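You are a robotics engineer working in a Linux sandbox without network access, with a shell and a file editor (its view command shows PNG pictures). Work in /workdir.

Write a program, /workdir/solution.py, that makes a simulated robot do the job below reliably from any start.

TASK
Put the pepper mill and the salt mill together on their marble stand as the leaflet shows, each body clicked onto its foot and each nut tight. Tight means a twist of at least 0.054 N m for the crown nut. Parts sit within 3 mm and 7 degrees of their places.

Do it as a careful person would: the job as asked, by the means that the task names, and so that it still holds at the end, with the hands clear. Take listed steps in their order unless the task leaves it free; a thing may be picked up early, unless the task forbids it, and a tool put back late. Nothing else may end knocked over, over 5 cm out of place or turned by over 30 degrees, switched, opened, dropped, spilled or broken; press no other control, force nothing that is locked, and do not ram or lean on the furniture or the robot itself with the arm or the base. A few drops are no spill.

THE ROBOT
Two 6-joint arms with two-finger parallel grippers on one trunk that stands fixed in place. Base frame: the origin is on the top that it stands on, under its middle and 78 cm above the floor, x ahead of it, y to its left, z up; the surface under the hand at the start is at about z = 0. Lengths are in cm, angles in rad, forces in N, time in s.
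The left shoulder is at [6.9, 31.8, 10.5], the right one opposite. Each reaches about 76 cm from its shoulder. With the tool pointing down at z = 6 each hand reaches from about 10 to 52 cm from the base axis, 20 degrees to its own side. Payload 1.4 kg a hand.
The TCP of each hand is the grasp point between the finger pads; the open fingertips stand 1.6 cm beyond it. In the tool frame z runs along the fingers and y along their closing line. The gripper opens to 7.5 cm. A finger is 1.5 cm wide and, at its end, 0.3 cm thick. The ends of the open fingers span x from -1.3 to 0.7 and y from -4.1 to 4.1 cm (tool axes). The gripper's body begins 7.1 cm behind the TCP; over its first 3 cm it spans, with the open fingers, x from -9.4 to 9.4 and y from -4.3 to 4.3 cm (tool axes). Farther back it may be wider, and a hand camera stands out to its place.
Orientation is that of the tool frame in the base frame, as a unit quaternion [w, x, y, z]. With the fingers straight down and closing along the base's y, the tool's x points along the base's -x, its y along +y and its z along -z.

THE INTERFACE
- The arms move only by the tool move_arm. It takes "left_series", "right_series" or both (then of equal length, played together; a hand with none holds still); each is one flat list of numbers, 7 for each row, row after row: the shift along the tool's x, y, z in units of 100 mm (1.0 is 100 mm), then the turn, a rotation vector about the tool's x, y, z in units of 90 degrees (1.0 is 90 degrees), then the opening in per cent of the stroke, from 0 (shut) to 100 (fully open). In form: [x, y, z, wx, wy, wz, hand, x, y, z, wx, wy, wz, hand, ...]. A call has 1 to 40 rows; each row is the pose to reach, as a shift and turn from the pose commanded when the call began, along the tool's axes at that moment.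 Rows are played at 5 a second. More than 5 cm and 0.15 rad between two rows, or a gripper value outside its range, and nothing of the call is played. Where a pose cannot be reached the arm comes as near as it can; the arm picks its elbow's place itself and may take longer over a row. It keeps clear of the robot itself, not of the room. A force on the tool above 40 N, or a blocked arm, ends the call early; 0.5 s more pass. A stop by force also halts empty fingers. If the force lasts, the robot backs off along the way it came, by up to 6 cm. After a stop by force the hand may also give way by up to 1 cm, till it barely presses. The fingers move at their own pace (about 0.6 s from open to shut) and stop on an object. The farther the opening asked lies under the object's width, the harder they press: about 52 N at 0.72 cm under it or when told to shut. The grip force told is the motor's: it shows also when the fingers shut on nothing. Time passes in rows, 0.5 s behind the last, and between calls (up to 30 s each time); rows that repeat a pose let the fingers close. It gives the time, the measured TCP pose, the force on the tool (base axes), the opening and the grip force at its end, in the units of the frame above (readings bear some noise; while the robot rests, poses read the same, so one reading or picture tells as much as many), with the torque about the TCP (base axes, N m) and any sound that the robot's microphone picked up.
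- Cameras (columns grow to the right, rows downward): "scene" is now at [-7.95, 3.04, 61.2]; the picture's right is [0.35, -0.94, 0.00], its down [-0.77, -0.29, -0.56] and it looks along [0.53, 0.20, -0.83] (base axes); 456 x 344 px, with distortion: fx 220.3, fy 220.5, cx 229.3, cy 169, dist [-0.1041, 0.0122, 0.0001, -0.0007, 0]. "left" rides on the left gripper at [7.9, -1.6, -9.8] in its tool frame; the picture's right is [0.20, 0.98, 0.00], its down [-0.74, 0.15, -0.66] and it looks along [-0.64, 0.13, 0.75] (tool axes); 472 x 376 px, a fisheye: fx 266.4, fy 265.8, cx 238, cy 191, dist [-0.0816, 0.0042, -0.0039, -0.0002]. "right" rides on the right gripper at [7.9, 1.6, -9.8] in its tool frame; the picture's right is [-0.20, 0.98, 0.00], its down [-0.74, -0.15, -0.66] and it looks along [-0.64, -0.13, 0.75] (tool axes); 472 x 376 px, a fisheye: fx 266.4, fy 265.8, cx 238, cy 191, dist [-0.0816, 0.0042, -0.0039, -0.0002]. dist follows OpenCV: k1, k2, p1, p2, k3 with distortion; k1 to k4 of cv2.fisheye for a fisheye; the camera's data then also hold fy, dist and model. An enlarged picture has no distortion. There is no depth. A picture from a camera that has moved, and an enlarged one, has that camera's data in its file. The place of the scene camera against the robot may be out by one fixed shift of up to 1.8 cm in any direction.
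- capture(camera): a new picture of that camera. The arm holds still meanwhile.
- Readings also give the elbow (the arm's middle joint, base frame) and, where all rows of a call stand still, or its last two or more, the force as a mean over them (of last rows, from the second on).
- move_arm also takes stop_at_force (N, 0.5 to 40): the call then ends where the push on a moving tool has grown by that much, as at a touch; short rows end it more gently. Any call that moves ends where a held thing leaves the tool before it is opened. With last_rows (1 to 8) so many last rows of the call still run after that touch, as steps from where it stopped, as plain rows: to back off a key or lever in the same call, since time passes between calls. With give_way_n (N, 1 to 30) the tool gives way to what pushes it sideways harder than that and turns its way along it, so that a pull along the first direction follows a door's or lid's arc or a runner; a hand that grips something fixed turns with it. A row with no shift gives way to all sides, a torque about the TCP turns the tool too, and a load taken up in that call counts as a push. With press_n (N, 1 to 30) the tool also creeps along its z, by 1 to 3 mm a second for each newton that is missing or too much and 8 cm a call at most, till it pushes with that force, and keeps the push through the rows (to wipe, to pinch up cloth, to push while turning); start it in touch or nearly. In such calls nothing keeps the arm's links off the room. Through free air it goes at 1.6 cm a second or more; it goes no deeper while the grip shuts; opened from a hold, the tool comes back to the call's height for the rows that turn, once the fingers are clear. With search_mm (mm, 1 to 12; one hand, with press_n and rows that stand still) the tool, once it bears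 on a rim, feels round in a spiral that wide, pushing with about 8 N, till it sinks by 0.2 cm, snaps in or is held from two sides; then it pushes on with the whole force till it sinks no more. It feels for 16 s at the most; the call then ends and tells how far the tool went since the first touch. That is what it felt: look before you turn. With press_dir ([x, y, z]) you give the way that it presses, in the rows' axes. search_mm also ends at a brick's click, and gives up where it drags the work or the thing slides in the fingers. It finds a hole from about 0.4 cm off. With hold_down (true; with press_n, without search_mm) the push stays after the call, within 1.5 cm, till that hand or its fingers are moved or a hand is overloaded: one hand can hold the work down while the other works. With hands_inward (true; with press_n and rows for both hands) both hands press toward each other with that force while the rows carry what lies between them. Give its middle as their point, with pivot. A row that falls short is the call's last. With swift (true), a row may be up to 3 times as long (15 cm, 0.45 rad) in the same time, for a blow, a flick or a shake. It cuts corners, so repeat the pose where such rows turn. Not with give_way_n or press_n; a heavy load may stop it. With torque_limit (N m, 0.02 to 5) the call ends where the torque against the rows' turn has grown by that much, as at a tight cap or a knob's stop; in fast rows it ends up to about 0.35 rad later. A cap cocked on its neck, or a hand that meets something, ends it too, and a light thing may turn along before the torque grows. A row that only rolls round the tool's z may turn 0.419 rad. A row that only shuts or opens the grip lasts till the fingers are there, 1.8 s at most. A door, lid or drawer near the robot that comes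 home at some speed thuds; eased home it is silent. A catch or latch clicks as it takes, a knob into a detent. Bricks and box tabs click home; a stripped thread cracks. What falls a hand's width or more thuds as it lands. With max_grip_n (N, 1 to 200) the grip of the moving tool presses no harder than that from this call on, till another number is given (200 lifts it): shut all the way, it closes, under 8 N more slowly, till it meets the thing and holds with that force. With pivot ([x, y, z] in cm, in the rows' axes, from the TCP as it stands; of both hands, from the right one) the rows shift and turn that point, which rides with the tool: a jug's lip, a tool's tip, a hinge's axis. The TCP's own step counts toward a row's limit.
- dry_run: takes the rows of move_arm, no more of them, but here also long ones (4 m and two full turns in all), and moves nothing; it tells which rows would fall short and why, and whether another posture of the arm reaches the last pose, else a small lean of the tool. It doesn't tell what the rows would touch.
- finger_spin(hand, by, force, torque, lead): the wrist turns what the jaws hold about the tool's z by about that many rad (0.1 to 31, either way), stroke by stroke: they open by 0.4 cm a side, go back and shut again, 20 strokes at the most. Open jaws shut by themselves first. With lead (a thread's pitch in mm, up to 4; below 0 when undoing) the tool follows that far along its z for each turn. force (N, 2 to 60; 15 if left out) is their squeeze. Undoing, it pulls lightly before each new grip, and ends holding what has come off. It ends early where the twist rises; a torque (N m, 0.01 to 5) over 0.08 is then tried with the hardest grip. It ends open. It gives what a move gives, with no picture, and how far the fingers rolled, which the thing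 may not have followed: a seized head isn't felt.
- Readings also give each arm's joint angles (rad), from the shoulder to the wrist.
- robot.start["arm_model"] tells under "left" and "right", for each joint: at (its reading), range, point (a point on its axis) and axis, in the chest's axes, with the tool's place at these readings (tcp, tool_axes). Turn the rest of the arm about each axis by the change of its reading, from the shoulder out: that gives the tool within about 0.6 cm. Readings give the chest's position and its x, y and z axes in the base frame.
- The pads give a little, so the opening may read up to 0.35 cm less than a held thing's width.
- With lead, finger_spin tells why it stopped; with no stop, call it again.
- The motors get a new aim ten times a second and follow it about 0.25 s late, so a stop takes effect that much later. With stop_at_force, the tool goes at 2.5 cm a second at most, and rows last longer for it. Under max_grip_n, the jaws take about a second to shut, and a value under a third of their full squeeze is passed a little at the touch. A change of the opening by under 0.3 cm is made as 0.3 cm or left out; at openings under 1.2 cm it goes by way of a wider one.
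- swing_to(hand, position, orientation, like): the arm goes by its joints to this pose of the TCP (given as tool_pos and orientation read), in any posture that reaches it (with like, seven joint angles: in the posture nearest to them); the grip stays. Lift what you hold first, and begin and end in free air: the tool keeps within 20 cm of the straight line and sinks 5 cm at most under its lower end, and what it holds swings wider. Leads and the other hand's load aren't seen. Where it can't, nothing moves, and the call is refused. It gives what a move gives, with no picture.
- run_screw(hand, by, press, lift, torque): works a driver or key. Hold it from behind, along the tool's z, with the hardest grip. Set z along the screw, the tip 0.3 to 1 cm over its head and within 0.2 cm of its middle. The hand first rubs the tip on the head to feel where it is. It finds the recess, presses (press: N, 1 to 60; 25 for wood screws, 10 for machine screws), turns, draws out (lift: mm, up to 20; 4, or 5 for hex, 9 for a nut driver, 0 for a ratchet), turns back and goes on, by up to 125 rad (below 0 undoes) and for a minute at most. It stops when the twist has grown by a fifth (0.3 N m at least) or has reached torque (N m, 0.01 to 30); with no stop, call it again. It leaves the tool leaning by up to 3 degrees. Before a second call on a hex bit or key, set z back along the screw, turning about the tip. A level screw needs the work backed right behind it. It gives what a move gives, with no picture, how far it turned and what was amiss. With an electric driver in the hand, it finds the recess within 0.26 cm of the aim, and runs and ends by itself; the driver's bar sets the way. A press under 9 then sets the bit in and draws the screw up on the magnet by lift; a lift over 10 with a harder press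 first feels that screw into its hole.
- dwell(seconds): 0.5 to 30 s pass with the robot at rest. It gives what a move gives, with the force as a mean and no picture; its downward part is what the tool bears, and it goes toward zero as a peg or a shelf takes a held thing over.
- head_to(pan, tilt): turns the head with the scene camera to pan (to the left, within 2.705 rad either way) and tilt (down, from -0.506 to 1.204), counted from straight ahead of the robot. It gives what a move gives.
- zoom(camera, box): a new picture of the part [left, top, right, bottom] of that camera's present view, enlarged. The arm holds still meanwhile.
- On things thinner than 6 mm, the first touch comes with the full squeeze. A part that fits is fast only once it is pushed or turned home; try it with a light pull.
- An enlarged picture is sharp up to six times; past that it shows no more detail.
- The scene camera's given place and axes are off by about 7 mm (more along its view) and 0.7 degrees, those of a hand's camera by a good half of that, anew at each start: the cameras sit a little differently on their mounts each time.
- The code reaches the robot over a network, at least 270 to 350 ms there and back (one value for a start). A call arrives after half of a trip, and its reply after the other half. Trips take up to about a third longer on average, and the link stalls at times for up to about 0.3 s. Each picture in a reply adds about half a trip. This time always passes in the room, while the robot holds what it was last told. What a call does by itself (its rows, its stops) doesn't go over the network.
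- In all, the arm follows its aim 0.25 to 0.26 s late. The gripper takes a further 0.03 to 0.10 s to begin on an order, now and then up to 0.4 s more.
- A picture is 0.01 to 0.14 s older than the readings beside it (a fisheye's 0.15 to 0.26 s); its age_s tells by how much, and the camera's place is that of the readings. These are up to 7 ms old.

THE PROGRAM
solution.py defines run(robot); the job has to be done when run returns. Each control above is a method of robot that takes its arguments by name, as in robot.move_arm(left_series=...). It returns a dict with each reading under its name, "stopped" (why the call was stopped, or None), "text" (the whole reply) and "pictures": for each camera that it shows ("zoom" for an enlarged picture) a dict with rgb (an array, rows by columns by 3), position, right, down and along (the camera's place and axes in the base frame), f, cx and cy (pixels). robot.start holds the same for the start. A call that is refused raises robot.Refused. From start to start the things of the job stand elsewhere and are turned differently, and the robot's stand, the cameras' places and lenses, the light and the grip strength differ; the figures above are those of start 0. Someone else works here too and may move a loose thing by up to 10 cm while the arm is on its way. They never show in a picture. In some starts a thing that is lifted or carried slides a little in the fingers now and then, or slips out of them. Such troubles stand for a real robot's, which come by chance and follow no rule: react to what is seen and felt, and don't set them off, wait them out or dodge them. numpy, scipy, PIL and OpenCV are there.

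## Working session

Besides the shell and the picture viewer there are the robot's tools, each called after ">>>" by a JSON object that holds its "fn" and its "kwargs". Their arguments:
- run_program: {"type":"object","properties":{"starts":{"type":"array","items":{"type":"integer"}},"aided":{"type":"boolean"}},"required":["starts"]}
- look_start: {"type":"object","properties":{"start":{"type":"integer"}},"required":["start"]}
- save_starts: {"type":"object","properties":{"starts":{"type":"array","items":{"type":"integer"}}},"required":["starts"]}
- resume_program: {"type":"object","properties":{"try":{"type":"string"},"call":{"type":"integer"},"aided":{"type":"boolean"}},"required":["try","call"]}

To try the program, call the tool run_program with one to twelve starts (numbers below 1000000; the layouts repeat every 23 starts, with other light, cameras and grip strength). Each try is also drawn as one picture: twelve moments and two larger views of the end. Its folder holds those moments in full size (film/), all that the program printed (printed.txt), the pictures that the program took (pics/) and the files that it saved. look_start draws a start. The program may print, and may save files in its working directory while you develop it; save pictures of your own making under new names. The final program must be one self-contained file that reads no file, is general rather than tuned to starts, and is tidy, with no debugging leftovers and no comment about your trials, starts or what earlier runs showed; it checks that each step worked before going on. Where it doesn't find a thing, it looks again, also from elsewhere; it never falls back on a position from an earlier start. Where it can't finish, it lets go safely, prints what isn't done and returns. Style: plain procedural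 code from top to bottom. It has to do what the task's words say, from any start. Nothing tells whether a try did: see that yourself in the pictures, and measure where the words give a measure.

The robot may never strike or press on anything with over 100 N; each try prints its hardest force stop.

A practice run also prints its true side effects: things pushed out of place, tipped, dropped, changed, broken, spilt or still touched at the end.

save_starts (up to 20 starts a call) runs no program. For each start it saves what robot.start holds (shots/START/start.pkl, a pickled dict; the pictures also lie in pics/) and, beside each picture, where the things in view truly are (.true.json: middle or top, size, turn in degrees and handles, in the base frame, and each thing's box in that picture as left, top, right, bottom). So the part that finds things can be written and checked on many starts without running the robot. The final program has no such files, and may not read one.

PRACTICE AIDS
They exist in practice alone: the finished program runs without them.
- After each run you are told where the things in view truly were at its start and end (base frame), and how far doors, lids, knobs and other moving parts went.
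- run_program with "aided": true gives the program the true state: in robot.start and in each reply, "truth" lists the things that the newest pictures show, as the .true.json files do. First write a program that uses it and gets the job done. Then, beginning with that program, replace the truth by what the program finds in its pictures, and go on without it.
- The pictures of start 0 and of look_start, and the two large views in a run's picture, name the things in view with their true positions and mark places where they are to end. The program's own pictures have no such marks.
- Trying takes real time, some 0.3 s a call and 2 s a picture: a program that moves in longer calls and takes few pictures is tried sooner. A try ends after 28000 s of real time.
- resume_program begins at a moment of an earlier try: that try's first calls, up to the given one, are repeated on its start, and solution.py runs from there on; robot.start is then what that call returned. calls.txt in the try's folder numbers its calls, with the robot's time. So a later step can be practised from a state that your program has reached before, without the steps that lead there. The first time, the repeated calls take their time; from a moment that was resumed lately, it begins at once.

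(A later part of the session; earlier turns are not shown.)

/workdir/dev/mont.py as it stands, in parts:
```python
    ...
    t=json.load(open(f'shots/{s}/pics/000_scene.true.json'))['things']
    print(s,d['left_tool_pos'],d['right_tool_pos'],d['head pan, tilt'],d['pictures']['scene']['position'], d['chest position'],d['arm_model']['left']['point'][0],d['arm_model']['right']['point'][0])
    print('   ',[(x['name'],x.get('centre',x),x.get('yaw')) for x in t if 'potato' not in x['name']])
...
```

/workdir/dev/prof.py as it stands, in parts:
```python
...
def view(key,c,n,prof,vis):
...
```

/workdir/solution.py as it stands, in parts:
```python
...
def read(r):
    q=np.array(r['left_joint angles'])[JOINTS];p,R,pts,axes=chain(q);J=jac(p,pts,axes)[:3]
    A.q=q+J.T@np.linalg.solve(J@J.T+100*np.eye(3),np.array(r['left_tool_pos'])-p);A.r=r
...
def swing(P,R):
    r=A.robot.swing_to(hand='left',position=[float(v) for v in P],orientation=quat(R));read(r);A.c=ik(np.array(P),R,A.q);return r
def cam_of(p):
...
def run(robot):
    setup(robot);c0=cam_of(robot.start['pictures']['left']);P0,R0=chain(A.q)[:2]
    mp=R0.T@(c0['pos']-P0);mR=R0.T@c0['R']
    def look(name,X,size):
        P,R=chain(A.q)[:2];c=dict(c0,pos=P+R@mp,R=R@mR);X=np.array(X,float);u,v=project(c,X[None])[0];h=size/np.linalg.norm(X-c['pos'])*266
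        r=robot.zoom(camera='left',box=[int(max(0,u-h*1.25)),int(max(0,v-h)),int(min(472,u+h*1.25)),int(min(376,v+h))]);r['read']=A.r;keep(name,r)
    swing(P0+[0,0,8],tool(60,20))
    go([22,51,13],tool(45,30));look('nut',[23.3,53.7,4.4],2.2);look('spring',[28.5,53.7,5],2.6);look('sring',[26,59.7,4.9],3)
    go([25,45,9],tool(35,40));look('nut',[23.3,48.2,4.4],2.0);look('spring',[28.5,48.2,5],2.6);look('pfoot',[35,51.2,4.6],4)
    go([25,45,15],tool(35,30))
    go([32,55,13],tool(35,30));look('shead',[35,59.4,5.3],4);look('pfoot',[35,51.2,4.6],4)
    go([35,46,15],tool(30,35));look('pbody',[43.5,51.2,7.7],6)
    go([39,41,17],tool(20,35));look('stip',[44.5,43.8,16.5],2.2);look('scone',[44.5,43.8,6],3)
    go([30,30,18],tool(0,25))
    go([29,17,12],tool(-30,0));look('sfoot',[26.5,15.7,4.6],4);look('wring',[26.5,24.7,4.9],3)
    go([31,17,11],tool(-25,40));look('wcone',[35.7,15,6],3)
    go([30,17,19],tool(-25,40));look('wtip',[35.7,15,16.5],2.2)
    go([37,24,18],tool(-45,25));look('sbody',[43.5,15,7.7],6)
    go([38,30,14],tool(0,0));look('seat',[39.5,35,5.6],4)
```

```bash
cd /workdir; mkdir -p src
cat > src/1_base.py <<'E'
"""Assemble the pepper mill and the salt mill on their marble stand with the left arm.

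The arm is calibrated against the stand, every part is found by matching its outline in
the hand camera's pictures, and each one is steered onto its mill by sight.
Lengths are in cm, angles in rad.
"""
from types import SimpleNamespace

import cv2
import numpy as np
from scipy.optimize import least_squares
from scipy.spatial import ConvexHull
from scipy.spatial.transform import Rotation

UP = np.array([0.0, 0.0, 1.0])
DEG = np.pi / 180

# Sections of the turned parts as (radius, height), anticlockwise.
PROFILE = {
    'foot': [(.65, 0), (2.5, 0), (2.5, 1.3), (1.99, 1.3), (1.99, 1.75), (1.88, 1.9), (1.75, 1.9),
             (1.68, 1.8), (1.68, .4), (.65, .4)],
    'shaft': [(0, 0), (.4, 0), (.4, 1.1), (1.1, 1.1), (1.1, 1.42), (.7, 3.1), (.3, 3.1), (.3, 12.7),
              (.27, 12.7), (.27, 13.9), (.2, 14), (0, 14)],
    'ring': [(1.2, 0), (1.6, 0), (1.6, 2.5), (1.5, 2.6), (1.3, 2.6), (1.2, 2.5)],
    'spring': [(.44, 0), (.58, 0), (.58, 2.8), (.44, 2.8)],
    'body': [(2.05, 0), (2.5, 0), (2.5, 1), (2.43, 1.14), (2.5, 1.6), (2.44, 2.6), (2.19, 4), (2.06, 5.3),
             (2.2, 6.3), (2.42, 7.4), (2.33, 7.9), (2.28, 8.2), (1.77, 8.2), (1.65, 1)],
    'head': [(.35, 0), (1.5, 0), (1.57, .48), (2.02, .58), (2.41, 1.05), (2.55, 1.63), (2.43, 2.27),
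             (2.04, 2.82), (1.26, 3.2), (.35, 3.3)],
    'nut': [(0, 0), (.84, 0), (.84, 1.02), (.72, 1.33), (.38, 1.52), (0, 1.6)],
    'holder': [(.6, 0), (1.5, 0), (1.5, 1.15), (1.42, 1.25), (.6, 1.25)],
    'rim': [(2.67, 0), (2.87, 0), (2.87, .4), (2.67, .4)],
}
PROFILE = {kind: np.array(points, float) for kind, points in PROFILE.items()}

# The stand's frame lies in the middle of its top, with the labels at -x and pepper at +y.
STAND_HALF = (4.6, 9.0)
STAND_THICK = 2.0
SEAT_Y = {'pepper': 4.8, 'salt': -4.8}
LABEL_X, LABEL_HALF = -3.8, (0.64, 2.56)
BLOCK_THICK = 3.6

# Sections of a finger in the tool frame: z, x from, x to, inner face, outer face.
FINGER = np.array([(1.6, .35, -.36, 0, .3), (.6, .45, -1.14, -.05, .39), (-.6, .48, -2.17, -.02, .57),
                   (-2, .57, -3.47, .07, .92), (-4, .72, -5.23, .18, 1.64), (-6, .78, -7.98, .2, 2.45)])
FULL_OPENING = 7.5

S = SimpleNamespace()


class Trouble(Exception):
    """A step could not be done."""


# ---------------------------------------------------------------- geometry

def unit(v):
    return v / (np.linalg.norm(v, axis=-1, keepdims=True) + 1e-12)


def rot(vector):
    return cv2.Rodrigues(np.asarray(vector, float))[0]


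def rotvec(R):
    return Rotation.from_matrix(R).as_rotvec()


def squared_up(R):
    U, _, V = np.linalg.svd(R)
    return U @ V


def swing(a, b):
    """The smallest rotation that takes direction a to direction b."""
    axis = np.cross(a, b)
    return rot(unit(axis) * np.arctan2(np.linalg.norm(axis), a @ b))


def tool_axes(heading, tilt):
    """Fingers down, their tips leaning by tilt toward heading; the camera is behind them."""
    return rot(UP * heading) @ rot([0, -tilt, 0]) @ np.diag([-1.0, 1.0, -1.0])


def thing(kind, pos, R=None, **more):
    return SimpleNamespace(kind=kind, pos=np.array(pos, float), R=np.eye(3) if R is None else R, **more)


def height(kind):
    return PROFILE[kind][:, 1].max()


def radius(kind):
    return PROFILE[kind][:, 0].max()


def on_axis(part, h):
    return part.pos + h * part.R[:, 2]


def lean(part):
    return np.arccos(np.clip(part.R[2, 2], -1, 1))


def flat_distance(a, b):
    return np.linalg.norm((np.asarray(a) - b)[..., :2], axis=-1)


def seat(mill):
    return S.stand.pos + SEAT_Y[mill] * S.stand.R[:, 1]


def board_z():
    return S.stand.pos[2] - STAND_THICK


def finger_corners(width, side, grown=0.0):
    """Corners of one finger's sections in the tool frame."""
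    return np.array([[(x, side * (width / 2 + y), z + grown)
                      for x, y in ((x0 + grown, y0 - grown), (x0 + grown, y1 + grown),
                                   (x1 - grown, y1 + grown), (x1 - grown, y0 - grown))]
                     for z, x0, x1, y0, y1 in FINGER])


E
cat > src/2_arm.py <<'E'
# ---------------------------------------------------------------- the arm

JOINTS = [0, 1, 3, 4, 5, 6]
# A joint stays put until its aim is this far away; the elbow also droops a little.
FRICTION = np.array([.0075, .0135, .0195, .017, .014, .017])
DROOP = np.array([0, 0, .003, 0, 0, 0])
# Spread of the arm's unknown errors: joint zeros, sag per N m, tool shift and turn, base tilt.
ERROR_SPREAD = np.array([.04] * 6 + [.004, .008, .012, .012] + [.1] * 3 + [.008] * 3 + [.004] * 2)
LINK_WEIGHT = np.array([14.4, 9.6, 4.6, 3.9, 6.9])


def learn_arm(start):
    model = start['arm_model']['left']
    chest_axes = np.array(start['chest axes'], float).T
    chest = np.array(start['chest position'], float)
    S.arm = SimpleNamespace(
        points=np.array(model['point'])[JOINTS] @ chest_axes.T + chest,
        axes=unit(np.array(model['axis'])[JOINTS] @ chest_axes.T),
        at=np.array(model['at'])[JOINTS], limits=np.array(model['range'])[JOINTS],
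        tcp=chest_axes @ model['tcp'] + chest, R=squared_up(chest_axes @ np.array(model['tool_axes']).T))
    S.errors = np.zeros(len(ERROR_SPREAD))
    S.opening = FULL_OPENING
    take_reading(start)
    S.aim = S.q.copy()


def chain(q):
    """Tool place, tool axes, joint points and joint axes of an arm without errors."""
    R, shift, points, axes = np.eye(3), np.zeros(3), [], []
    for point, axis, turn in zip(S.arm.points, S.arm.axes, q - S.arm.at):
        points.append(R @ point + shift)
        axes.append(R @ axis)
        R = R @ rot(axis * turn)
        shift = points[-1] - R @ point
    return R @ S.arm.tcp + shift, R @ S.arm.R, np.array(points), np.array(axes)


def jacobian(q, point=None):
    P, _, points, axes = chain(q)
    return np.vstack([np.cross(axes, (P if point is None else point) - points).T, axes.T])


def tool_pose(q=None, errors=None):
    """Where the tool truly is at these joint readings."""
    q = S.q if q is None else q
    errors = S.errors if errors is None else errors
    _, R, points, axes = chain(q)
    middles = np.vstack([(points[1:4] + points[2:5]) / 2, points[5], points[5] + 4 * R[:, 2]])
    bent = q + errors[:6]
    for j in range(1, 5):
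        arm = LINK_WEIGHT[j - 1:] @ (middles[j - 1:] - points[j]) / 100
        bent[j] += errors[5 + j] * (axes[j, 1] * arm[0] - axes[j, 0] * arm[1])
    P, R = chain(bent)[:2]
    level, base = rot([errors[16], errors[17], 0]), S.arm.points[0]
    return level @ (P + R @ errors[10:13] - base) + base, level @ R @ rot(errors[13:16])


def joints_for(P, R, near, pose_of=tool_pose):
    """Joint readings that put the tool at this pose, or None if there are none near by."""
    q = near.copy()
    for _ in range(25):
        p, r = pose_of(q)[:2]
        miss = np.r_[P - p, rotvec(R @ r.T)]
        if np.abs(miss * [1, 1, 1, 10, 10, 10]).max() < 0.003:
            return q
        step = np.linalg.lstsq(jacobian(q), miss, rcond=1e-5)[0]
        q = q + step * min(1, 0.5 / np.abs(step).max())
    return None


def joint_room(q):
    return -1.0 if q is None else min((q - S.arm.limits[:, 0]).min(), (S.arm.limits[:, 1] - q).min())


def posture_for(P, R):
    """Joint readings for a pose, from the ordinary elbow-up posture."""
    out = P - 15 * R[:, 2] - S.arm.points[0]
    return joints_for(P, R, np.array([np.arctan2(out[1], out[0]) * S.arm.axes[0, 2], -0.1, 1.8, 1.0, 1.57, 0]))


def take_reading(reply):
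    """Keep a reply; the finer position reading sharpens the rounded joint angles."""
    q = np.array(reply['left_joint angles'])[JOINTS]
    J = jacobian(q)[:3]
    miss = np.array(reply['left_tool_pos']) - chain(q)[0]
    S.q = q + J.T @ np.linalg.solve(J @ J.T + 100 * np.eye(3), miss)
    S.width = reply['left_gripper_width']
    S.text = reply['text']


def reset_aim():
    """Tell the arm to stay where it is, so that its aim is known again."""
    P, R = chain(S.q)[:2]
    x, y, z, w = Rotation.from_matrix(R).as_quat()
    S.aim = S.q.copy()
    take_reading(S.robot.swing_to(hand='left', position=P.tolist(), orientation=[w, x, y, z]))


def play(aims, openings=None, **options):
    """Send joint aims as rows. Returns why the arm stopped early, or None."""
    openings = [S.opening] * len(aims) if openings is None else openings
    for first in range(0, len(aims), 40):
        P0, R0 = chain(S.aim)[:2]
        rows = []
        for aim, opening in zip(aims[first:first + 40], openings[first:first + 40]):
            P, R = chain(aim)[:2]
            rows += [*(R0.T @ (P - P0) / 10), *(rotvec(R0.T @ R) / (90 * DEG)),
                     np.clip(100 * opening / FULL_OPENING, 0, 100)]
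        reply = S.robot.move_arm(left_series=[float(v) for v in rows], **options)
        S.aim, S.opening = aim.copy(), opening
        take_reading(reply)
        if reply['stopped']:
            reset_aim()
            return reply['stopped']
    return None


def aims_along(postures):
    """Aims that lead each joint by its friction, so that it follows these postures."""
    lead = np.clip((S.aim - S.q + DROOP) / FRICTION, -1, 1)
    aims, last = [], S.q
    for q in postures:
        lead = np.clip(lead + (q - last) / 0.001, -1, 1)
        aims.append(np.clip(q + lead * FRICTION - DROOP, S.arm.limits[:, 0] + 1e-3, S.arm.limits[:, 1] - 1e-3))
        last = q
    return aims


def postures_along(poses, step, about=None):
    """Postures on straight lines through the poses, easing in and out of each leg.

    The point `about` (tool frame) is the one that moves straight.
    """
    about = np.zeros(3) if about is None else about
    q, (P0, R0), postures = S.q, tool_pose(), []
    for P1, R1 in poses:
        a, b, turn = P0 + R0 @ about, P1 + R1 @ about, rotvec(R1 @ R0.T)
        count = int(np.ceil(1.5 * max(np.linalg.norm(P1 - P0) / step, np.linalg.norm(turn) / 0.115))) + 1
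        for u in np.arange(1, count + 1) / count:
            u = u * u * (3 - 2 * u)
            R = rot(turn * u) @ R0
            q = joints_for(a + u * (b - a) - R @ about, R, q)
            if joint_room(q) < -0.03:
                raise Trouble('a pose is out of reach')
            postures.append(q)
        P0, R0 = P1, R1
    return postures


def move(*poses, step=3.0, opening=None, about=None):
    aims = aims_along(postures_along(poses, step, about))
    return play(aims, None if opening is None else [opening] * len(aims))


def set_jaws(opening, rows=2, **options):
    """Open or shut the jaws with the joints resting in the middle of their friction."""
    return play([S.q - DROOP] * rows, [opening] * rows, **options)


E
cat > src/3_sight.py <<'E'
# ---------------------------------------------------------------- pictures

def camera_of(picture):
    image = np.sqrt(picture['rgb'].astype(np.float32) / 255 + 0.02)
    return SimpleNamespace(
        pos=np.array(picture['position'], float),
        R=squared_up(np.c_[picture['right'], picture['down'], picture['along']]),
        focal=np.array([picture['f'], picture.get('fy', picture['f'])]),
        centre=np.array([picture['cx'], picture['cy']]), size=np.array(image.shape[1::-1]),
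        model=picture.get('model'), dist=picture.get('dist'),
        rgb=picture['rgb'], image=cv2.GaussianBlur(image, (0, 0), 0.7), fields={}, blinds=[])


def project(cam, X):
    v = (X - cam.pos) @ cam.R
    xy = v[..., :2] / np.maximum(v[..., 2:], 1e-3)
    if cam.model:
        r = np.linalg.norm(xy, axis=-1, keepdims=True) + 1e-9
        bent = np.arctan(r) if cam.model == 'fisheye' else r
        xy = xy * bent / r * (1 + cam.dist[0] * bent ** 2 + cam.dist[1] * bent ** 4)
    return xy * cam.focal + cam.centre


def in_frame(cam, pixels, border=3):
    return ((pixels > border) & (pixels < cam.size - 1 - border)).all(-1)


def hand_camera_pose(q=None, errors=None):
    P, R = tool_pose(q, errors)
    return P + R @ S.mount.pos, R @ S.mount.R


def finger_blinds():
    """Half-spaces of the convex pieces of the hand that hide things from its camera."""
    P, R = tool_pose()
    pieces = [np.array([(x, y, z) for x in (-9.5, 1.3) for y in (-7, 7) for z in (-5.8, -10)])]
    for side in (1, -1):
        corners = finger_corners(S.width, side, 0.08)
        pieces += [corners[:3].reshape(-1, 3), corners[2:].reshape(-1, 3)]
    return [ConvexHull(piece @ R.T + P).equations for piece in pieces]


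def look(points, margin, camera='left'):
    """An enlarged picture that shows these points with a margin (cm) round them."""
    lens = S.lens[camera]
    if camera == 'left':
        lens.pos, lens.R = hand_camera_pose()
    points = np.atleast_2d(points)
    pixels = project(lens, points)
    border = margin * lens.focal[0] / np.linalg.norm(points - lens.pos, axis=1)[:, None]
    low, high = (pixels - border).min(0), (pixels + border).max(0)
    half = np.clip((high - low).max() / 2, lens.size[0] / 12, lens.size[1] / 2 - 1)
    middle = np.clip((low + high) / 2, half, lens.size - half)
    reply = S.robot.zoom(camera=camera, box=[int(v) for v in np.r_[middle - half, middle + half]])
    cam = camera_of(reply['pictures']['zoom'])
    cam.pos, cam.R = lens.pos.copy(), lens.R.copy()
    if camera == 'left':
        cam.blinds = finger_blinds()
    return cam


def sample(image, pixels):
    pixels = pixels.astype(np.float32)
    return cv2.remap(image, pixels[..., 0], pixels[..., 1], cv2.INTER_LINEAR, borderMode=cv2.BORDER_REPLICATE)


# ---------------------------------------------------------------- outlines

def line(a, b, step):
    """Points along a straight edge, each with its direction and how far it may be smoothed."""
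    a, b = np.array(a, float), np.array(b, float)
    count = int(np.ceil(np.linalg.norm(b - a) / step))
    u = (np.arange(count)[:, None] + 0.5) / count
    return np.c_[a + u * (b - a), np.tile(unit(b - a), (count, 1)), np.full(count, 0.26)]


def turned_outline(profile, eye, step):
    """Silhouette and sharp rims of a turned part, in its own frame."""
    far, bearing = np.hypot(eye[0], eye[1]), np.arctan2(eye[1], eye[0])
    sides = np.roll(profile, -1, 0) - profile
    normals = unit(np.c_[sides[:, 1], -sides[:, 0]])
    edges = []
    for i, (r, z) in enumerate(profile):
        count = int(2 * np.pi * r / step)
        angle = (np.arange(count) + 0.5) * 2 * np.pi / max(count, 1)
        before, after = (n[0] * (far * np.cos(angle) - r) + n[1] * (eye[2] - z) > 0 for n in normals[[i - 1, i]])
        angle = angle[(before ^ after) | (before & after & (normals[i - 1] @ normals[i] < 0.6))] + bearing
        c, s = np.cos(angle), np.sin(angle)
        edges.append(np.c_[r * c, r * s, z + 0 * c, -s, c, 0 * c, 0 * c])
        if normals[i, 0] > 0.01:
            grazing = (r - normals[i, 1] * (eye[2] - z) / normals[i, 0]) / far
            if abs(grazing) < 1:
                r1, z1 = profile[i] + sides[i]
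                for a in bearing + np.arccos(grazing) * np.array([1, -1]):
                    c, s = np.cos(a), np.sin(a)
                    edges.append(line((r * c, r * s, z), (r1 * c, r1 * s, z1), step))
    return np.vstack(edges)


def stand_outline(eye, step):
    (hx, hy), (lx, ly), edges = STAND_HALF, LABEL_HALF, []
    for side, y in zip((1, -1), SEAT_Y.values()):
        z = -STAND_THICK * (side * eye[0] > hx)
        edges.append(line((side * hx, -hy, z), (side * hx, hy, z), step))
        z = -STAND_THICK * (side * eye[1] > hy)
        edges.append(line((-hx, side * hy, z), (hx, side * hy, z), step))
        for k in (1, -1):
            edges.append(line((LABEL_X + k * lx, y - ly + .4, 0), (LABEL_X + k * lx, y + ly - .4, 0), step))
            edges.append(line((LABEL_X - .3, y + k * ly, 0), (LABEL_X + .3, y + k * ly, 0), step))
        angle = np.arange(0, 2 * np.pi, step / radius('rim'))
        c, s = np.cos(angle), np.sin(angle)
        near = c * eye[0] + s * (eye[1] - y) > 0
        for r, raised in ((PROFILE['rim'][0, 0], near), (radius('rim'), ~near)):
            edges.append(np.c_[r * c, y + r * s, height('rim') * raised, -s, c, 0 * c, 0 * c])
    return np.vstack(edges)


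def fingers_outline(width, eye, step):
    edges = []
    for side in (1, -1):
        corners = finger_corners(width, side)
        for level, (a, b) in enumerate(zip(corners[:-2], corners[1:-1])):
            normals = np.cross(np.roll(a, -1, 0) - a, b - a)
            normals *= np.sign(((a - a.mean(0)) * normals).sum(1))[:, None]
            facing = ((eye - a) * normals).sum(1) > 0
            edges += [line(a[k], b[k], step) for k in range(4) if facing[k] != facing[k - 1]]
            edges += [line(a[k], a[(k + 1) % 4], step / 2) for k in range(4) if facing[k] and level == 0]
    return np.vstack(edges)


def hidden_by_turned(part, X, eye):
    """Which points a turned part hides from the eye."""
    start, way = (X - part.pos) @ part.R, unit(eye - X) @ part.R
    a = PROFILE[part.kind] - [0.015, 0]
    side = np.roll(a, -1, 0) - a
    rise = np.where(np.abs(side[:, 1]) < 1e-3, 1e-3, side[:, 1])
    slope = side[:, 0] / rise
    r0, dr = a[:, 0] + slope * (start[:, 2:] - a[:, 1]), slope * way[:, 2:]
    A = (way[:, :2] ** 2).sum(1, keepdims=True) - dr ** 2
    B = (way[:, :2] * start[:, :2]).sum(1, keepdims=True) - r0 * dr
    disc = B ** 2 - A * ((start[:, :2] ** 2).sum(1, keepdims=True) - r0 ** 2)
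    hidden = np.zeros(len(X), bool)
    for sign in (1, -1):
        t = (-B + sign * np.sqrt(np.maximum(disc, 0))) / (A + 1e-12)
        u = (start[:, 2:] + t * way[:, 2:] - a[:, 1]) / rise
        hidden |= ((disc > 0) & (t > 0.08) & (u >= 0) & (u <= 1)).any(1)
    return hidden


def hidden_by_hand(cam, X):
    hidden = np.zeros(len(X), bool)
    for planes in cam.blinds:
        towards = (cam.pos - X) @ planes[:, :3].T
        t = -(X @ planes[:, :3].T + planes[:, 3]) / (towards + 1e-12)
        hidden |= np.where(towards < 0, t, 0).max(1).clip(0) < np.where(towards >= 0, t, 1).min(1).clip(None, 1)
    return hidden


def outline(cam, item, others=(), spacing=4.0, clipped=True):
    """Rows of (point, direction, smoothing length) for the edges of a thing that the camera sees."""
    eye = (cam.pos - item.pos) @ item.R
    step = spacing * np.linalg.norm(eye) / cam.focal[0]
    if item.kind == 'stand':
        edges = stand_outline(eye, step)
    elif item.kind == 'fingers':
        edges = fingers_outline(item.width, eye, step)
    else:
        edges = turned_outline(PROFILE[item.kind], eye, step)
    edges = np.c_[edges[:, :3] @ item.R.T + item.pos, edges[:, 3:6] @ item.R.T, edges[:, 6]]
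    if clipped:
        edges = edges[in_frame(cam, project(cam, edges[:, :3]))]
        if item.kind != 'fingers':
            edges = edges[~hidden_by_hand(cam, edges[:, :3])]
    sight = unit(on_axis(item, 1) - cam.pos)
    for other in [item] + [o for o in others if o is not item]:
        if other.kind in PROFILE and (item.kind == 'stand' or np.linalg.norm(
                np.cross(on_axis(other, height(other.kind) / 2) - cam.pos, sight)) < 5 + height(other.kind) + (
                height(item.kind) if item.kind in PROFILE else 0)):
            edges = edges[~hidden_by_turned(other, edges[:, :3], cam.pos)]
    return edges


def in_picture(cam, edges):
    """Pixels of edge points and the unit normals of the edges there."""
    pixels = project(cam, edges[:, :3])
    along = unit(project(cam, edges[:, :3] + 0.01 * edges[:, 3:6]) - pixels)
    return pixels, np.c_[-along[:, 1], along[:, 0]]


# ---------------------------------------------------------------- matching

def edge_field(cam, blur):
    """Direction of the edges at this scale as a doubled angle, fading out where they are faint."""
    blur = 1.4 ** np.round(np.log(max(blur, 1.0)) / np.log(1.4))
    if blur not in cam.fields:
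        soft = cv2.GaussianBlur(cam.image, (0, 0), blur) * (blur * 2.5 / 8)
        gx, gy = cv2.Sobel(soft, -1, 1, 0), cv2.Sobel(soft, -1, 0, 1)
        xx, xy, yy = (gx * gx).sum(2), (gx * gy).sum(2), (gy * gy).sum(2)
        cam.fields[blur] = (np.dstack([xx - yy, 2 * xy]) / (xx + yy + 0.05 ** 2)[..., None]).astype(np.float32)
    return cam.fields[blur]


def match(cam, edges, shifts, grain):
    """How well the edges agree with the picture for each shift; grain is the shifts' spacing."""
    if len(edges) < 8:
        return np.zeros(len(shifts))
    edges = edges[np.linspace(0, len(edges) - 1, min(len(edges), 160)).astype(int)]
    nx, ny = in_picture(cam, edges)[1].T
    field = edge_field(cam, 0.4 * grain * cam.focal[0] / np.linalg.norm(edges[:, :3].mean(0) - cam.pos))
    pixels = project(cam, edges[None, :, :3] + shifts[:, None])
    found = sample(field, pixels)
    agree = np.maximum(found[..., 0] * (nx * nx - ny * ny) + found[..., 1] * 2 * nx * ny, 0) ** 2
    return (agree * in_frame(cam, pixels)).mean(1)


def grid(reach, grain, a=(1, 0, 0), b=(0, 1, 0)):
    u = np.arange(-round(reach / grain), round(reach / grain) + 1) * grain
    return (u[:, None, None] * np.asarray(a) + u[None, :, None] * np.asarray(b)).reshape(-1, 3)


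def snap(cam, item, others, reach, a=(1, 0, 0), b=(0, 1, 0)):
    """Shift a thing along a and b to where its outline matches best."""
    for reach, grain in ((reach, max(reach / 14, 0.06)), (reach / 7, max(reach / 40, 0.03))):
        shifts = grid(reach, grain, a, b)
        item.pos = item.pos + shifts[match(cam, outline(cam, item, others), shifts, grain).argmax()]


def nearest_edges(cam, edges, width):
    """For each edge point: the offset along its normal to a strong edge near by, and its strength."""
    pixels, normals = in_picture(cam, edges)
    span = np.maximum(3, edges[:, 6] * cam.focal[0] / np.linalg.norm(edges[:, :3] - cam.pos, axis=1))
    along = normals[:, ::-1] * [1, -1] * span[:, None]
    steps = np.arange(-width - 1, width + 1.01, 0.5)
    across = pixels[:, None] + steps[:, None] * normals[:, None]
    strip = sum(sample(cam.image, across + k * along[:, None]) for k in np.arange(-3, 4) / 7) / 7
    slope = np.linalg.norm(strip[:, 2:] - strip[:, :-2], axis=2)
    left, middle, right = slope[:, :-2], slope[:, 1:-1], slope[:, 2:]
    merit = ((middle > left) & (middle >= right)) * np.minimum(middle, 0.1) * np.exp(-1.4 * (steps[2:-2] / width) ** 2)
    best = np.arange(len(edges)), merit.argmax(1)
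    curve = np.minimum(left[best] - 2 * middle[best] + right[best], -1e-6)
    offset = steps[2:-2][best[1]] + np.clip(0.25 * (left[best] - right[best]) / curve, -0.5, 0.5)
    return normals, offset, np.clip(middle[best] / 0.03, 0, 1) * (merit[best] > 0)


def slack(item, shift=(0, 0, 0), turn=(0, 0, 0), axes=np.eye(3), about=None):
    """How far a thing or camera may be from its supposed pose: along and about the given axes."""
    arm = np.zeros(3) if about is None else item.pos - about
    turns = axes * turn
    return item, np.block([[axes * shift, np.cross(turns.T, arm).T], [np.zeros((3, 3)), turns]])


def refine(cams, items, slacks, others=(), widths=(10, 7, 5, 4, 3, 2.5)):
    """Move the things and cameras with slack until the outlines of the items lie on picture edges.

    Each item gets `support`, the share of its outline that is confirmed. Returns the covariance.
    """
    others = list(items) + [o for o in others if not any(o is item for item in items)]
    spent = np.zeros(6 * len(slacks))
    for width in widths:
        rows, offsets, strengths, owners = [np.zeros((0, len(spent)))], [[]], [[]], [[]]
        for cam in cams:
            for number, item in enumerate(items):
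                edges = outline(cam, item, others)
                if not len(edges):
                    continue
                normals, offset, strength = nearest_edges(cam, edges, width)
                X = edges[:, :3]
                pull = np.stack([((project(cam, X + 1e-3 * e) - project(cam, X)) * normals).sum(1) / 1e-3
                                 for e in np.eye(3)], 1)
                rows.append(np.hstack([((mover is item) - (mover is cam))
                                       * np.c_[pull, np.cross(X - mover.pos, pull)] @ basis for mover, basis in slacks]))
                offsets.append(offset)
                strengths.append(strength)
                owners.append(np.full(len(X), number))
        J, offset, strength, owner = np.vstack(rows), *map(np.concatenate, (offsets, strengths, owners))
        scale, change = max(0.8, 0.35 * width), np.zeros(len(spent))
        for _ in range(8):
            weight = strength / (1 + ((offset - J @ change) / scale) ** 2) ** 2 / (3 * scale) ** 2
            information = J.T @ (J * weight[:, None]) + np.eye(len(spent))
            change = np.linalg.solve(information, J.T @ (weight * offset) - spent)
        spent += change
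        for (mover, basis), part in zip(slacks, change.reshape(-1, 6)):
            motion = basis @ part
            mover.pos, mover.R = mover.pos + motion[:3], rot(motion[3:]) @ mover.R
    confirmed = strength * (np.abs(offset - J @ change) < 1.5)
    for number, item in enumerate(items):
        item.support = confirmed[owner == number].sum() / max((owner == number).sum(), 20)
    basis = slacks[0][1]
    return basis @ np.linalg.inv(information)[:6, :6] @ basis.T


E
cat > src/4_survey.py <<'E'
# ---------------------------------------------------------------- calibration

def bearing(point):
    out = point - S.arm.points[0]
    return np.arctan2(out[1], out[0])


def lookout(heading, distance=17, z=25, tilt=27 * DEG):
    """A pose above everything on the table, looking outward from the arm's base."""
    base = S.arm.points[0]
    return (np.array([base[0] + distance * np.cos(heading), base[1] + distance * np.sin(heading), z]),
            tool_axes(heading, tilt))


def rise_from_start():
    """Go straight up, then draw the hand in and to the left, out of the scene camera's view."""
    reset_aim()
    P, R = tool_pose()
    heading = bearing(P)
    move((P + UP * max(0, 14.5 - P[2]), R), (np.r_[P[:2], 25], tool_axes(heading, 30 * DEG)), lookout(heading))
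    move(*[lookout(a) for a in np.linspace(heading, 60 * DEG, 3)[1:] if abs(heading - 60 * DEG) > 0.3],
         lookout(60 * DEG))


def calibrate_mount():
    """Find where the hand camera sits, from the outline of the open fingers."""
    for _ in range(3):
        P, R = tool_pose()
        fingers = thing('fingers', P, R, width=S.width)
        cam = look(P + np.array([(0, -4.2, 1), (0, 4.2, 1), (-2, 0, -3)]) @ R.T, 1.5)
        snap(cam, fingers, (), 1.4, cam.R[:, 0], cam.R[:, 1])
        refine([cam], [fingers], [slack(fingers, [.5] * 3)], widths=(20, 16, 12, 9, 6, 4, 3, 2.5))
        S.mount.pos = S.mount.pos - R.T @ (fingers.pos - P)
        if fingers.support > 0.55:
            return
        move(lookout(bearing(P) - 25 * DEG))
    raise Trouble('the fingers were not seen clearly')


def colour_at(cam, X):
    """Median colour of the picture at these points."""
    return np.median(sample(cam.rgb, project(cam, X)[None])[0], axis=0) + 1.0


def find_stand():
    """Search the scene camera's picture for the stand, at any place and turn."""
    lens = S.lens['scene']
    z = BLOCK_THICK + STAND_THICK
    ahead = lens.pos + lens.R[:, 2] * (z - lens.pos[2]) / lens.R[2, 2]
    for middle in [ahead + offset for offset in ([0, 0, 0], [0, 25, 0], [0, -25, 0], [20, 0, 0])]:
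        cam = look(middle, 32, 'scene')
        guesses = []
        shifts = grid(24, 0.6)
        for yaw in np.arange(0, 180, 6) * DEG:
            scores = match(cam, outline(cam, thing('stand', middle, rot(UP * yaw)), spacing=6), shifts, 0.8)
            guesses.append((scores.max(), middle + shifts[scores.argmax()], yaw))
        for _, pos, yaw in sorted(guesses, key=lambda g: -g[0])[:3]:
            close = look(pos, 12, 'scene')
            stands = [thing('stand', pos, rot(UP * (yaw + flip))) for flip in (0, np.pi)]
            for stand in stands:
                snap(close, stand, (), 2.0)
                refine([close], [stand], [slack(stand, [1, 1, 1], [.01, .01, .1])])
            stand = max(stands, key=lambda s: s.support)
            if stand.support > 0.55:
                pos = close.pos + (stand.pos - close.pos) * (z - close.pos[2]) / (stand.pos - close.pos)[2]
                S.stand = thing('stand', pos, rot(UP * np.arctan2(stand.R[1, 0], stand.R[0, 0])))
                return
    raise Trouble('the marble stand was not found')


def sight_stand(reach, others=()):
    """Measure the hand camera's pose against the stand and refit the arm's errors to all such sights."""
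    corners = S.stand.pos + np.array([(x, y, 0) for x in (-4.6, 4.6) for y in (-9, 9)]) @ S.stand.R.T
    cam = look(corners, 0.7 + reach)
    best = None
    for yaw in np.array([0, -4, 4, -8, 8][:5 if reach > 2 else 1]) * DEG:
        stand = thing('stand', S.stand.pos, rot(UP * yaw) @ S.stand.R)
        snap(cam, stand, others, reach)
        spread = refine([cam], [stand], [slack(stand, [reach] * 3, [.03 * reach] * 3)], others,
                        (12, 10, 8, 6, 4, 3, 2.5))
        if best is None or stand.support > best[0].support:
            best = stand, spread
        if stand.support > 0.75:
            break
    stand, spread = best
    if stand.support < 0.55:
        return False
    doubt = spread + np.diag([.04] * 3 + [.002] * 3) ** 2
    S.sights.append((S.q, (stand.pos - cam.pos) @ cam.R, cam.R.T @ stand.R, np.linalg.inv(np.linalg.cholesky(doubt))))
    fit_errors()
    return True


def fit_errors():
    def misses(x):
        errors, pos, R = x[:-4] * ERROR_SPREAD, x[-4:-1], rot(UP * x[-1])
        out = [x[:-4], [(pos[2] - BLOCK_THICK - STAND_THICK) / 0.5]]
        for q, seen_pos, seen_R, whiten in S.sights:
            eye, axes = hand_camera_pose(q, errors)
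            out.append(whiten @ np.r_[eye + axes @ seen_pos - pos, rotvec(axes @ seen_R @ R.T)])
        return np.concatenate(out)

    start = np.r_[S.errors / ERROR_SPREAD, S.stand.pos, np.arctan2(S.stand.R[1, 0], S.stand.R[0, 0])]
    x = least_squares(misses, start, loss='soft_l1', f_scale=2.0, max_nfev=5).x
    S.errors, S.stand.pos, S.stand.R = x[:-4] * ERROR_SPREAD, x[-4:-1], rot(UP * x[-1])


def calibrate_arm():
    """Look at the stand from several postures, the low ones last."""
    S.sights = []
    for turn, side, back, z, tilt in ((0, 0, 13, 25, 27), (40, 0, 6, 22, 30), (0, 8, 9, 23, 38), (-40, 0, 6, 22, 30),
                                      (0, -7, 9, 22, 20), (25, 0, 7, 14, 8), (-20, 0, 6, 14, 38), (0, 0, 3, 22, 22)):
        heading = bearing(S.stand.pos)
        P = S.stand.pos + rot(UP * (heading + turn * DEG)) @ [-back, side, 0]
        move((np.r_[P[:2], z], tool_axes(heading + turn * DEG, tilt * DEG)))
        sight_stand(4.0 if len(S.sights) < 1 else 2.0 if len(S.sights) < 3 else 1.2)
    if len(S.sights) < 5:
        raise Trouble('the stand was not seen well enough to calibrate the arm')


def get_ready(robot):
    S.robot = robot
    learn_arm(robot.start)
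    S.lens = {name: camera_of(robot.start['pictures'][name]) for name in ('left', 'scene')}
    P, R = chain(S.q)[:2]
    S.mount = thing('mount', (S.lens['left'].pos - P) @ R, R.T @ S.lens['left'].R)
    rise_from_start()
    calibrate_mount()
    find_stand()
    move(lookout(30 * DEG))
    calibrate_arm()


E
cat > dev/hooks.py <<'E'
# ---- dev hooks
import pickle, time, gzip, base64
np.set_printoptions(precision=2,suppress=True,linewidth=200)
DEV=SimpleNamespace(log=[],n=0,shots=0,t0=time.time(),last={},off=False)
class Tap:
    def __init__(s,r): s.r=r; s.start=r.start; s.Refused=r.Refused; DEV.log.append(('start',{},dict(r.start))); DEV.last=r.start
    def __getattr__(s,n):
        def f(**k):
            try: r=getattr(s.r,n)(**k)
            except s.Refused as e:
                print('REFUSED',n,e); DEV.n+=1; DEV.log.append((n,k,str(e))); raise
            DEV.n+=1; DEV.log.append((n,k,r))
            if 'time_s' in r: DEV.last=r
            if 'truth' in r: DEV.truth=r['truth']
            if r.get('stopped'): print('STOPPED',n,r['stopped'])
            for l in r['text'].split('\n'):
                if not l.startswith(('time_s','left','right','chest','head pan')) and 'times; it has' not in l: print('   TEXT',DEV.n,l[:300])
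            return r
        return f
def dump():
    if not DEV.off: pickle.dump(DEV.log,open('log.pkl','wb'))
def say(*a): print(f"[{DEV.n} {DEV.last.get('time_s',0):.0f}s]",*a,flush=True)
def truth(name):
    return [t for t in getattr(DEV,'truth',[]) if name in t['name']]
def show(cams,items,others=(),tag=''):
    for cam in cams:
        im=cv2.resize(np.ascontiguousarray((255*(cam.rgb[:,:,::-1]/255.)**0.75).astype(np.uint8)),None,fx=1.5,fy=1.5)
        for it,col in zip(items,[(0,255,0),(255,0,255),(0,255,255),(255,255,0),(0,0,255)]*9):
            for u,v in np.round((project(cam,outline(cam,it,list(items)+list(others))[:,:3])+.5)*1.5-.5).astype(int): im[v:v+2,u:u+2]=col
        cv2.putText(im,f'{DEV.n} {tag} '+' '.join(f'{it.kind}:{getattr(it,"support",0):.2f}' for it in items),(5,22),0,0.7,(0,0,255),2)
        cv2.imwrite(f'fit_{DEV.n:04d}_{DEV.shots:03d}.jpg',im,[1,88]);DEV.shots+=1
_refine=refine
def refine(cams,items,slacks,others=(),widths=(10,7,5,4,3,2.5)):
    r=_refine(cams,items,slacks,others,widths)
    if not getattr(DEV,'quiet',False): show(cams,items,others)
    return r
def checkpoint(tag):
    d={k:v for k,v in vars(S).items() if k!='robot'}
    for l in d['lens'].values(): l.rgb=l.image=None
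    pickle.dump(d,open(f'ck_{DEV.n+getattr(DEV,"base",0):04d}_{tag}.pkl','wb')); dump()
def restore(robot,b):
    vars(S).update(pickle.loads(gzip.decompress(base64.b64decode(b)))); S.robot=robot
E
cat > dev/mk.sh <<'E'
#!/bin/bash
# mk.sh TEST [checkpoint.pkl]
cd /workdir; cat src/*.py dev/hooks.py > solution.py
if [ -n "$2" ]; then python3 -c "
import gzip,base64,re;print('CK=',base64.b64encode(gzip.compress(open('$2','rb').read())));print('DEV.base=',int(re.search(r'ck_(\d+)','$2').group(1)))" >> solution.py; fi
cat dev/$1.py >> solution.py; python3 -m py_compile solution.py; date
E
chmod +x dev/mk.sh
cat > dev/replay.py <<'E'
"""replay.py RUNDIR : run current solution.py against logged replies (output in dev/rp)"""
import sys,pickle,os,glob,importlib.util
log=pickle.load(open(sys.argv[1]+'/log.pkl','rb'))
os.makedirs('/workdir/dev/rp',exist_ok=True);os.chdir('/workdir/dev/rp');[os.remove(f) for f in glob.glob('*')]
class End(BaseException): pass
class R:
    class Refused(Exception): pass
    start=log[0][2];i=0
    def __getattr__(s,n):
        def f(**k):
            R.i+=1
            if R.i>=len(log) or log[R.i][0]!=n: raise End(f'{R.i} {n}')
            if isinstance(log[R.i][2],str): raise R.Refused(log[R.i][2])
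            return log[R.i][2]
        return f
sp=importlib.util.spec_from_file_location('sol','/workdir/solution.py');m=importlib.util.module_from_spec(sp);sp.loader.exec_module(m);m.DEV.off=True
try: m.run(R())
except End as e: print('replay ended',e)
E
cat > dev/t_cal.py <<'E'
_ss=sight_stand
def sight_stand(reach,others=()):
    e0=S.errors.copy();s0=S.stand.pos.copy();t=time.process_time();ok=_ss(reach,others)
    if ok:
        q,sp,sR,w=S.sights[-1];eye,ax=hand_camera_pose(q,e0);e1,a1=hand_camera_pose(q)
        say('sight pred miss',eye+ax@sp-s0,'after',e1+a1@sp-S.stand.pos,rotvec(a1@sR@S.stand.R.T)/DEG,'stand',S.stand.pos,'cpu',round(time.process_time()-t,1))
    else: say('sight FAILED')
    return ok
def run(robot):
    try:
        get_ready(Tap(robot));say('mount',S.mount.pos,'errors',S.errors/ERROR_SPREAD)
        for q,sp,sR,w in S.sights:
            e1,a1=hand_camera_pose(q);say(e1+a1@sp-S.stand.pos,rotvec(a1@sR@S.stand.R.T)/DEG)
        checkpoint('cal')
        for h in (-40,-10,20,50):
            move(lookout(h*DEG,15,22,20*DEG));P,R=hand_camera_pose();DEV.log.append(('note',{},S.q));look(P+R@[0,-4,30],15)
    finally: dump()
E
dev/mk.sh t_cal
```

```text
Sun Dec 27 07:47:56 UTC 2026
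```

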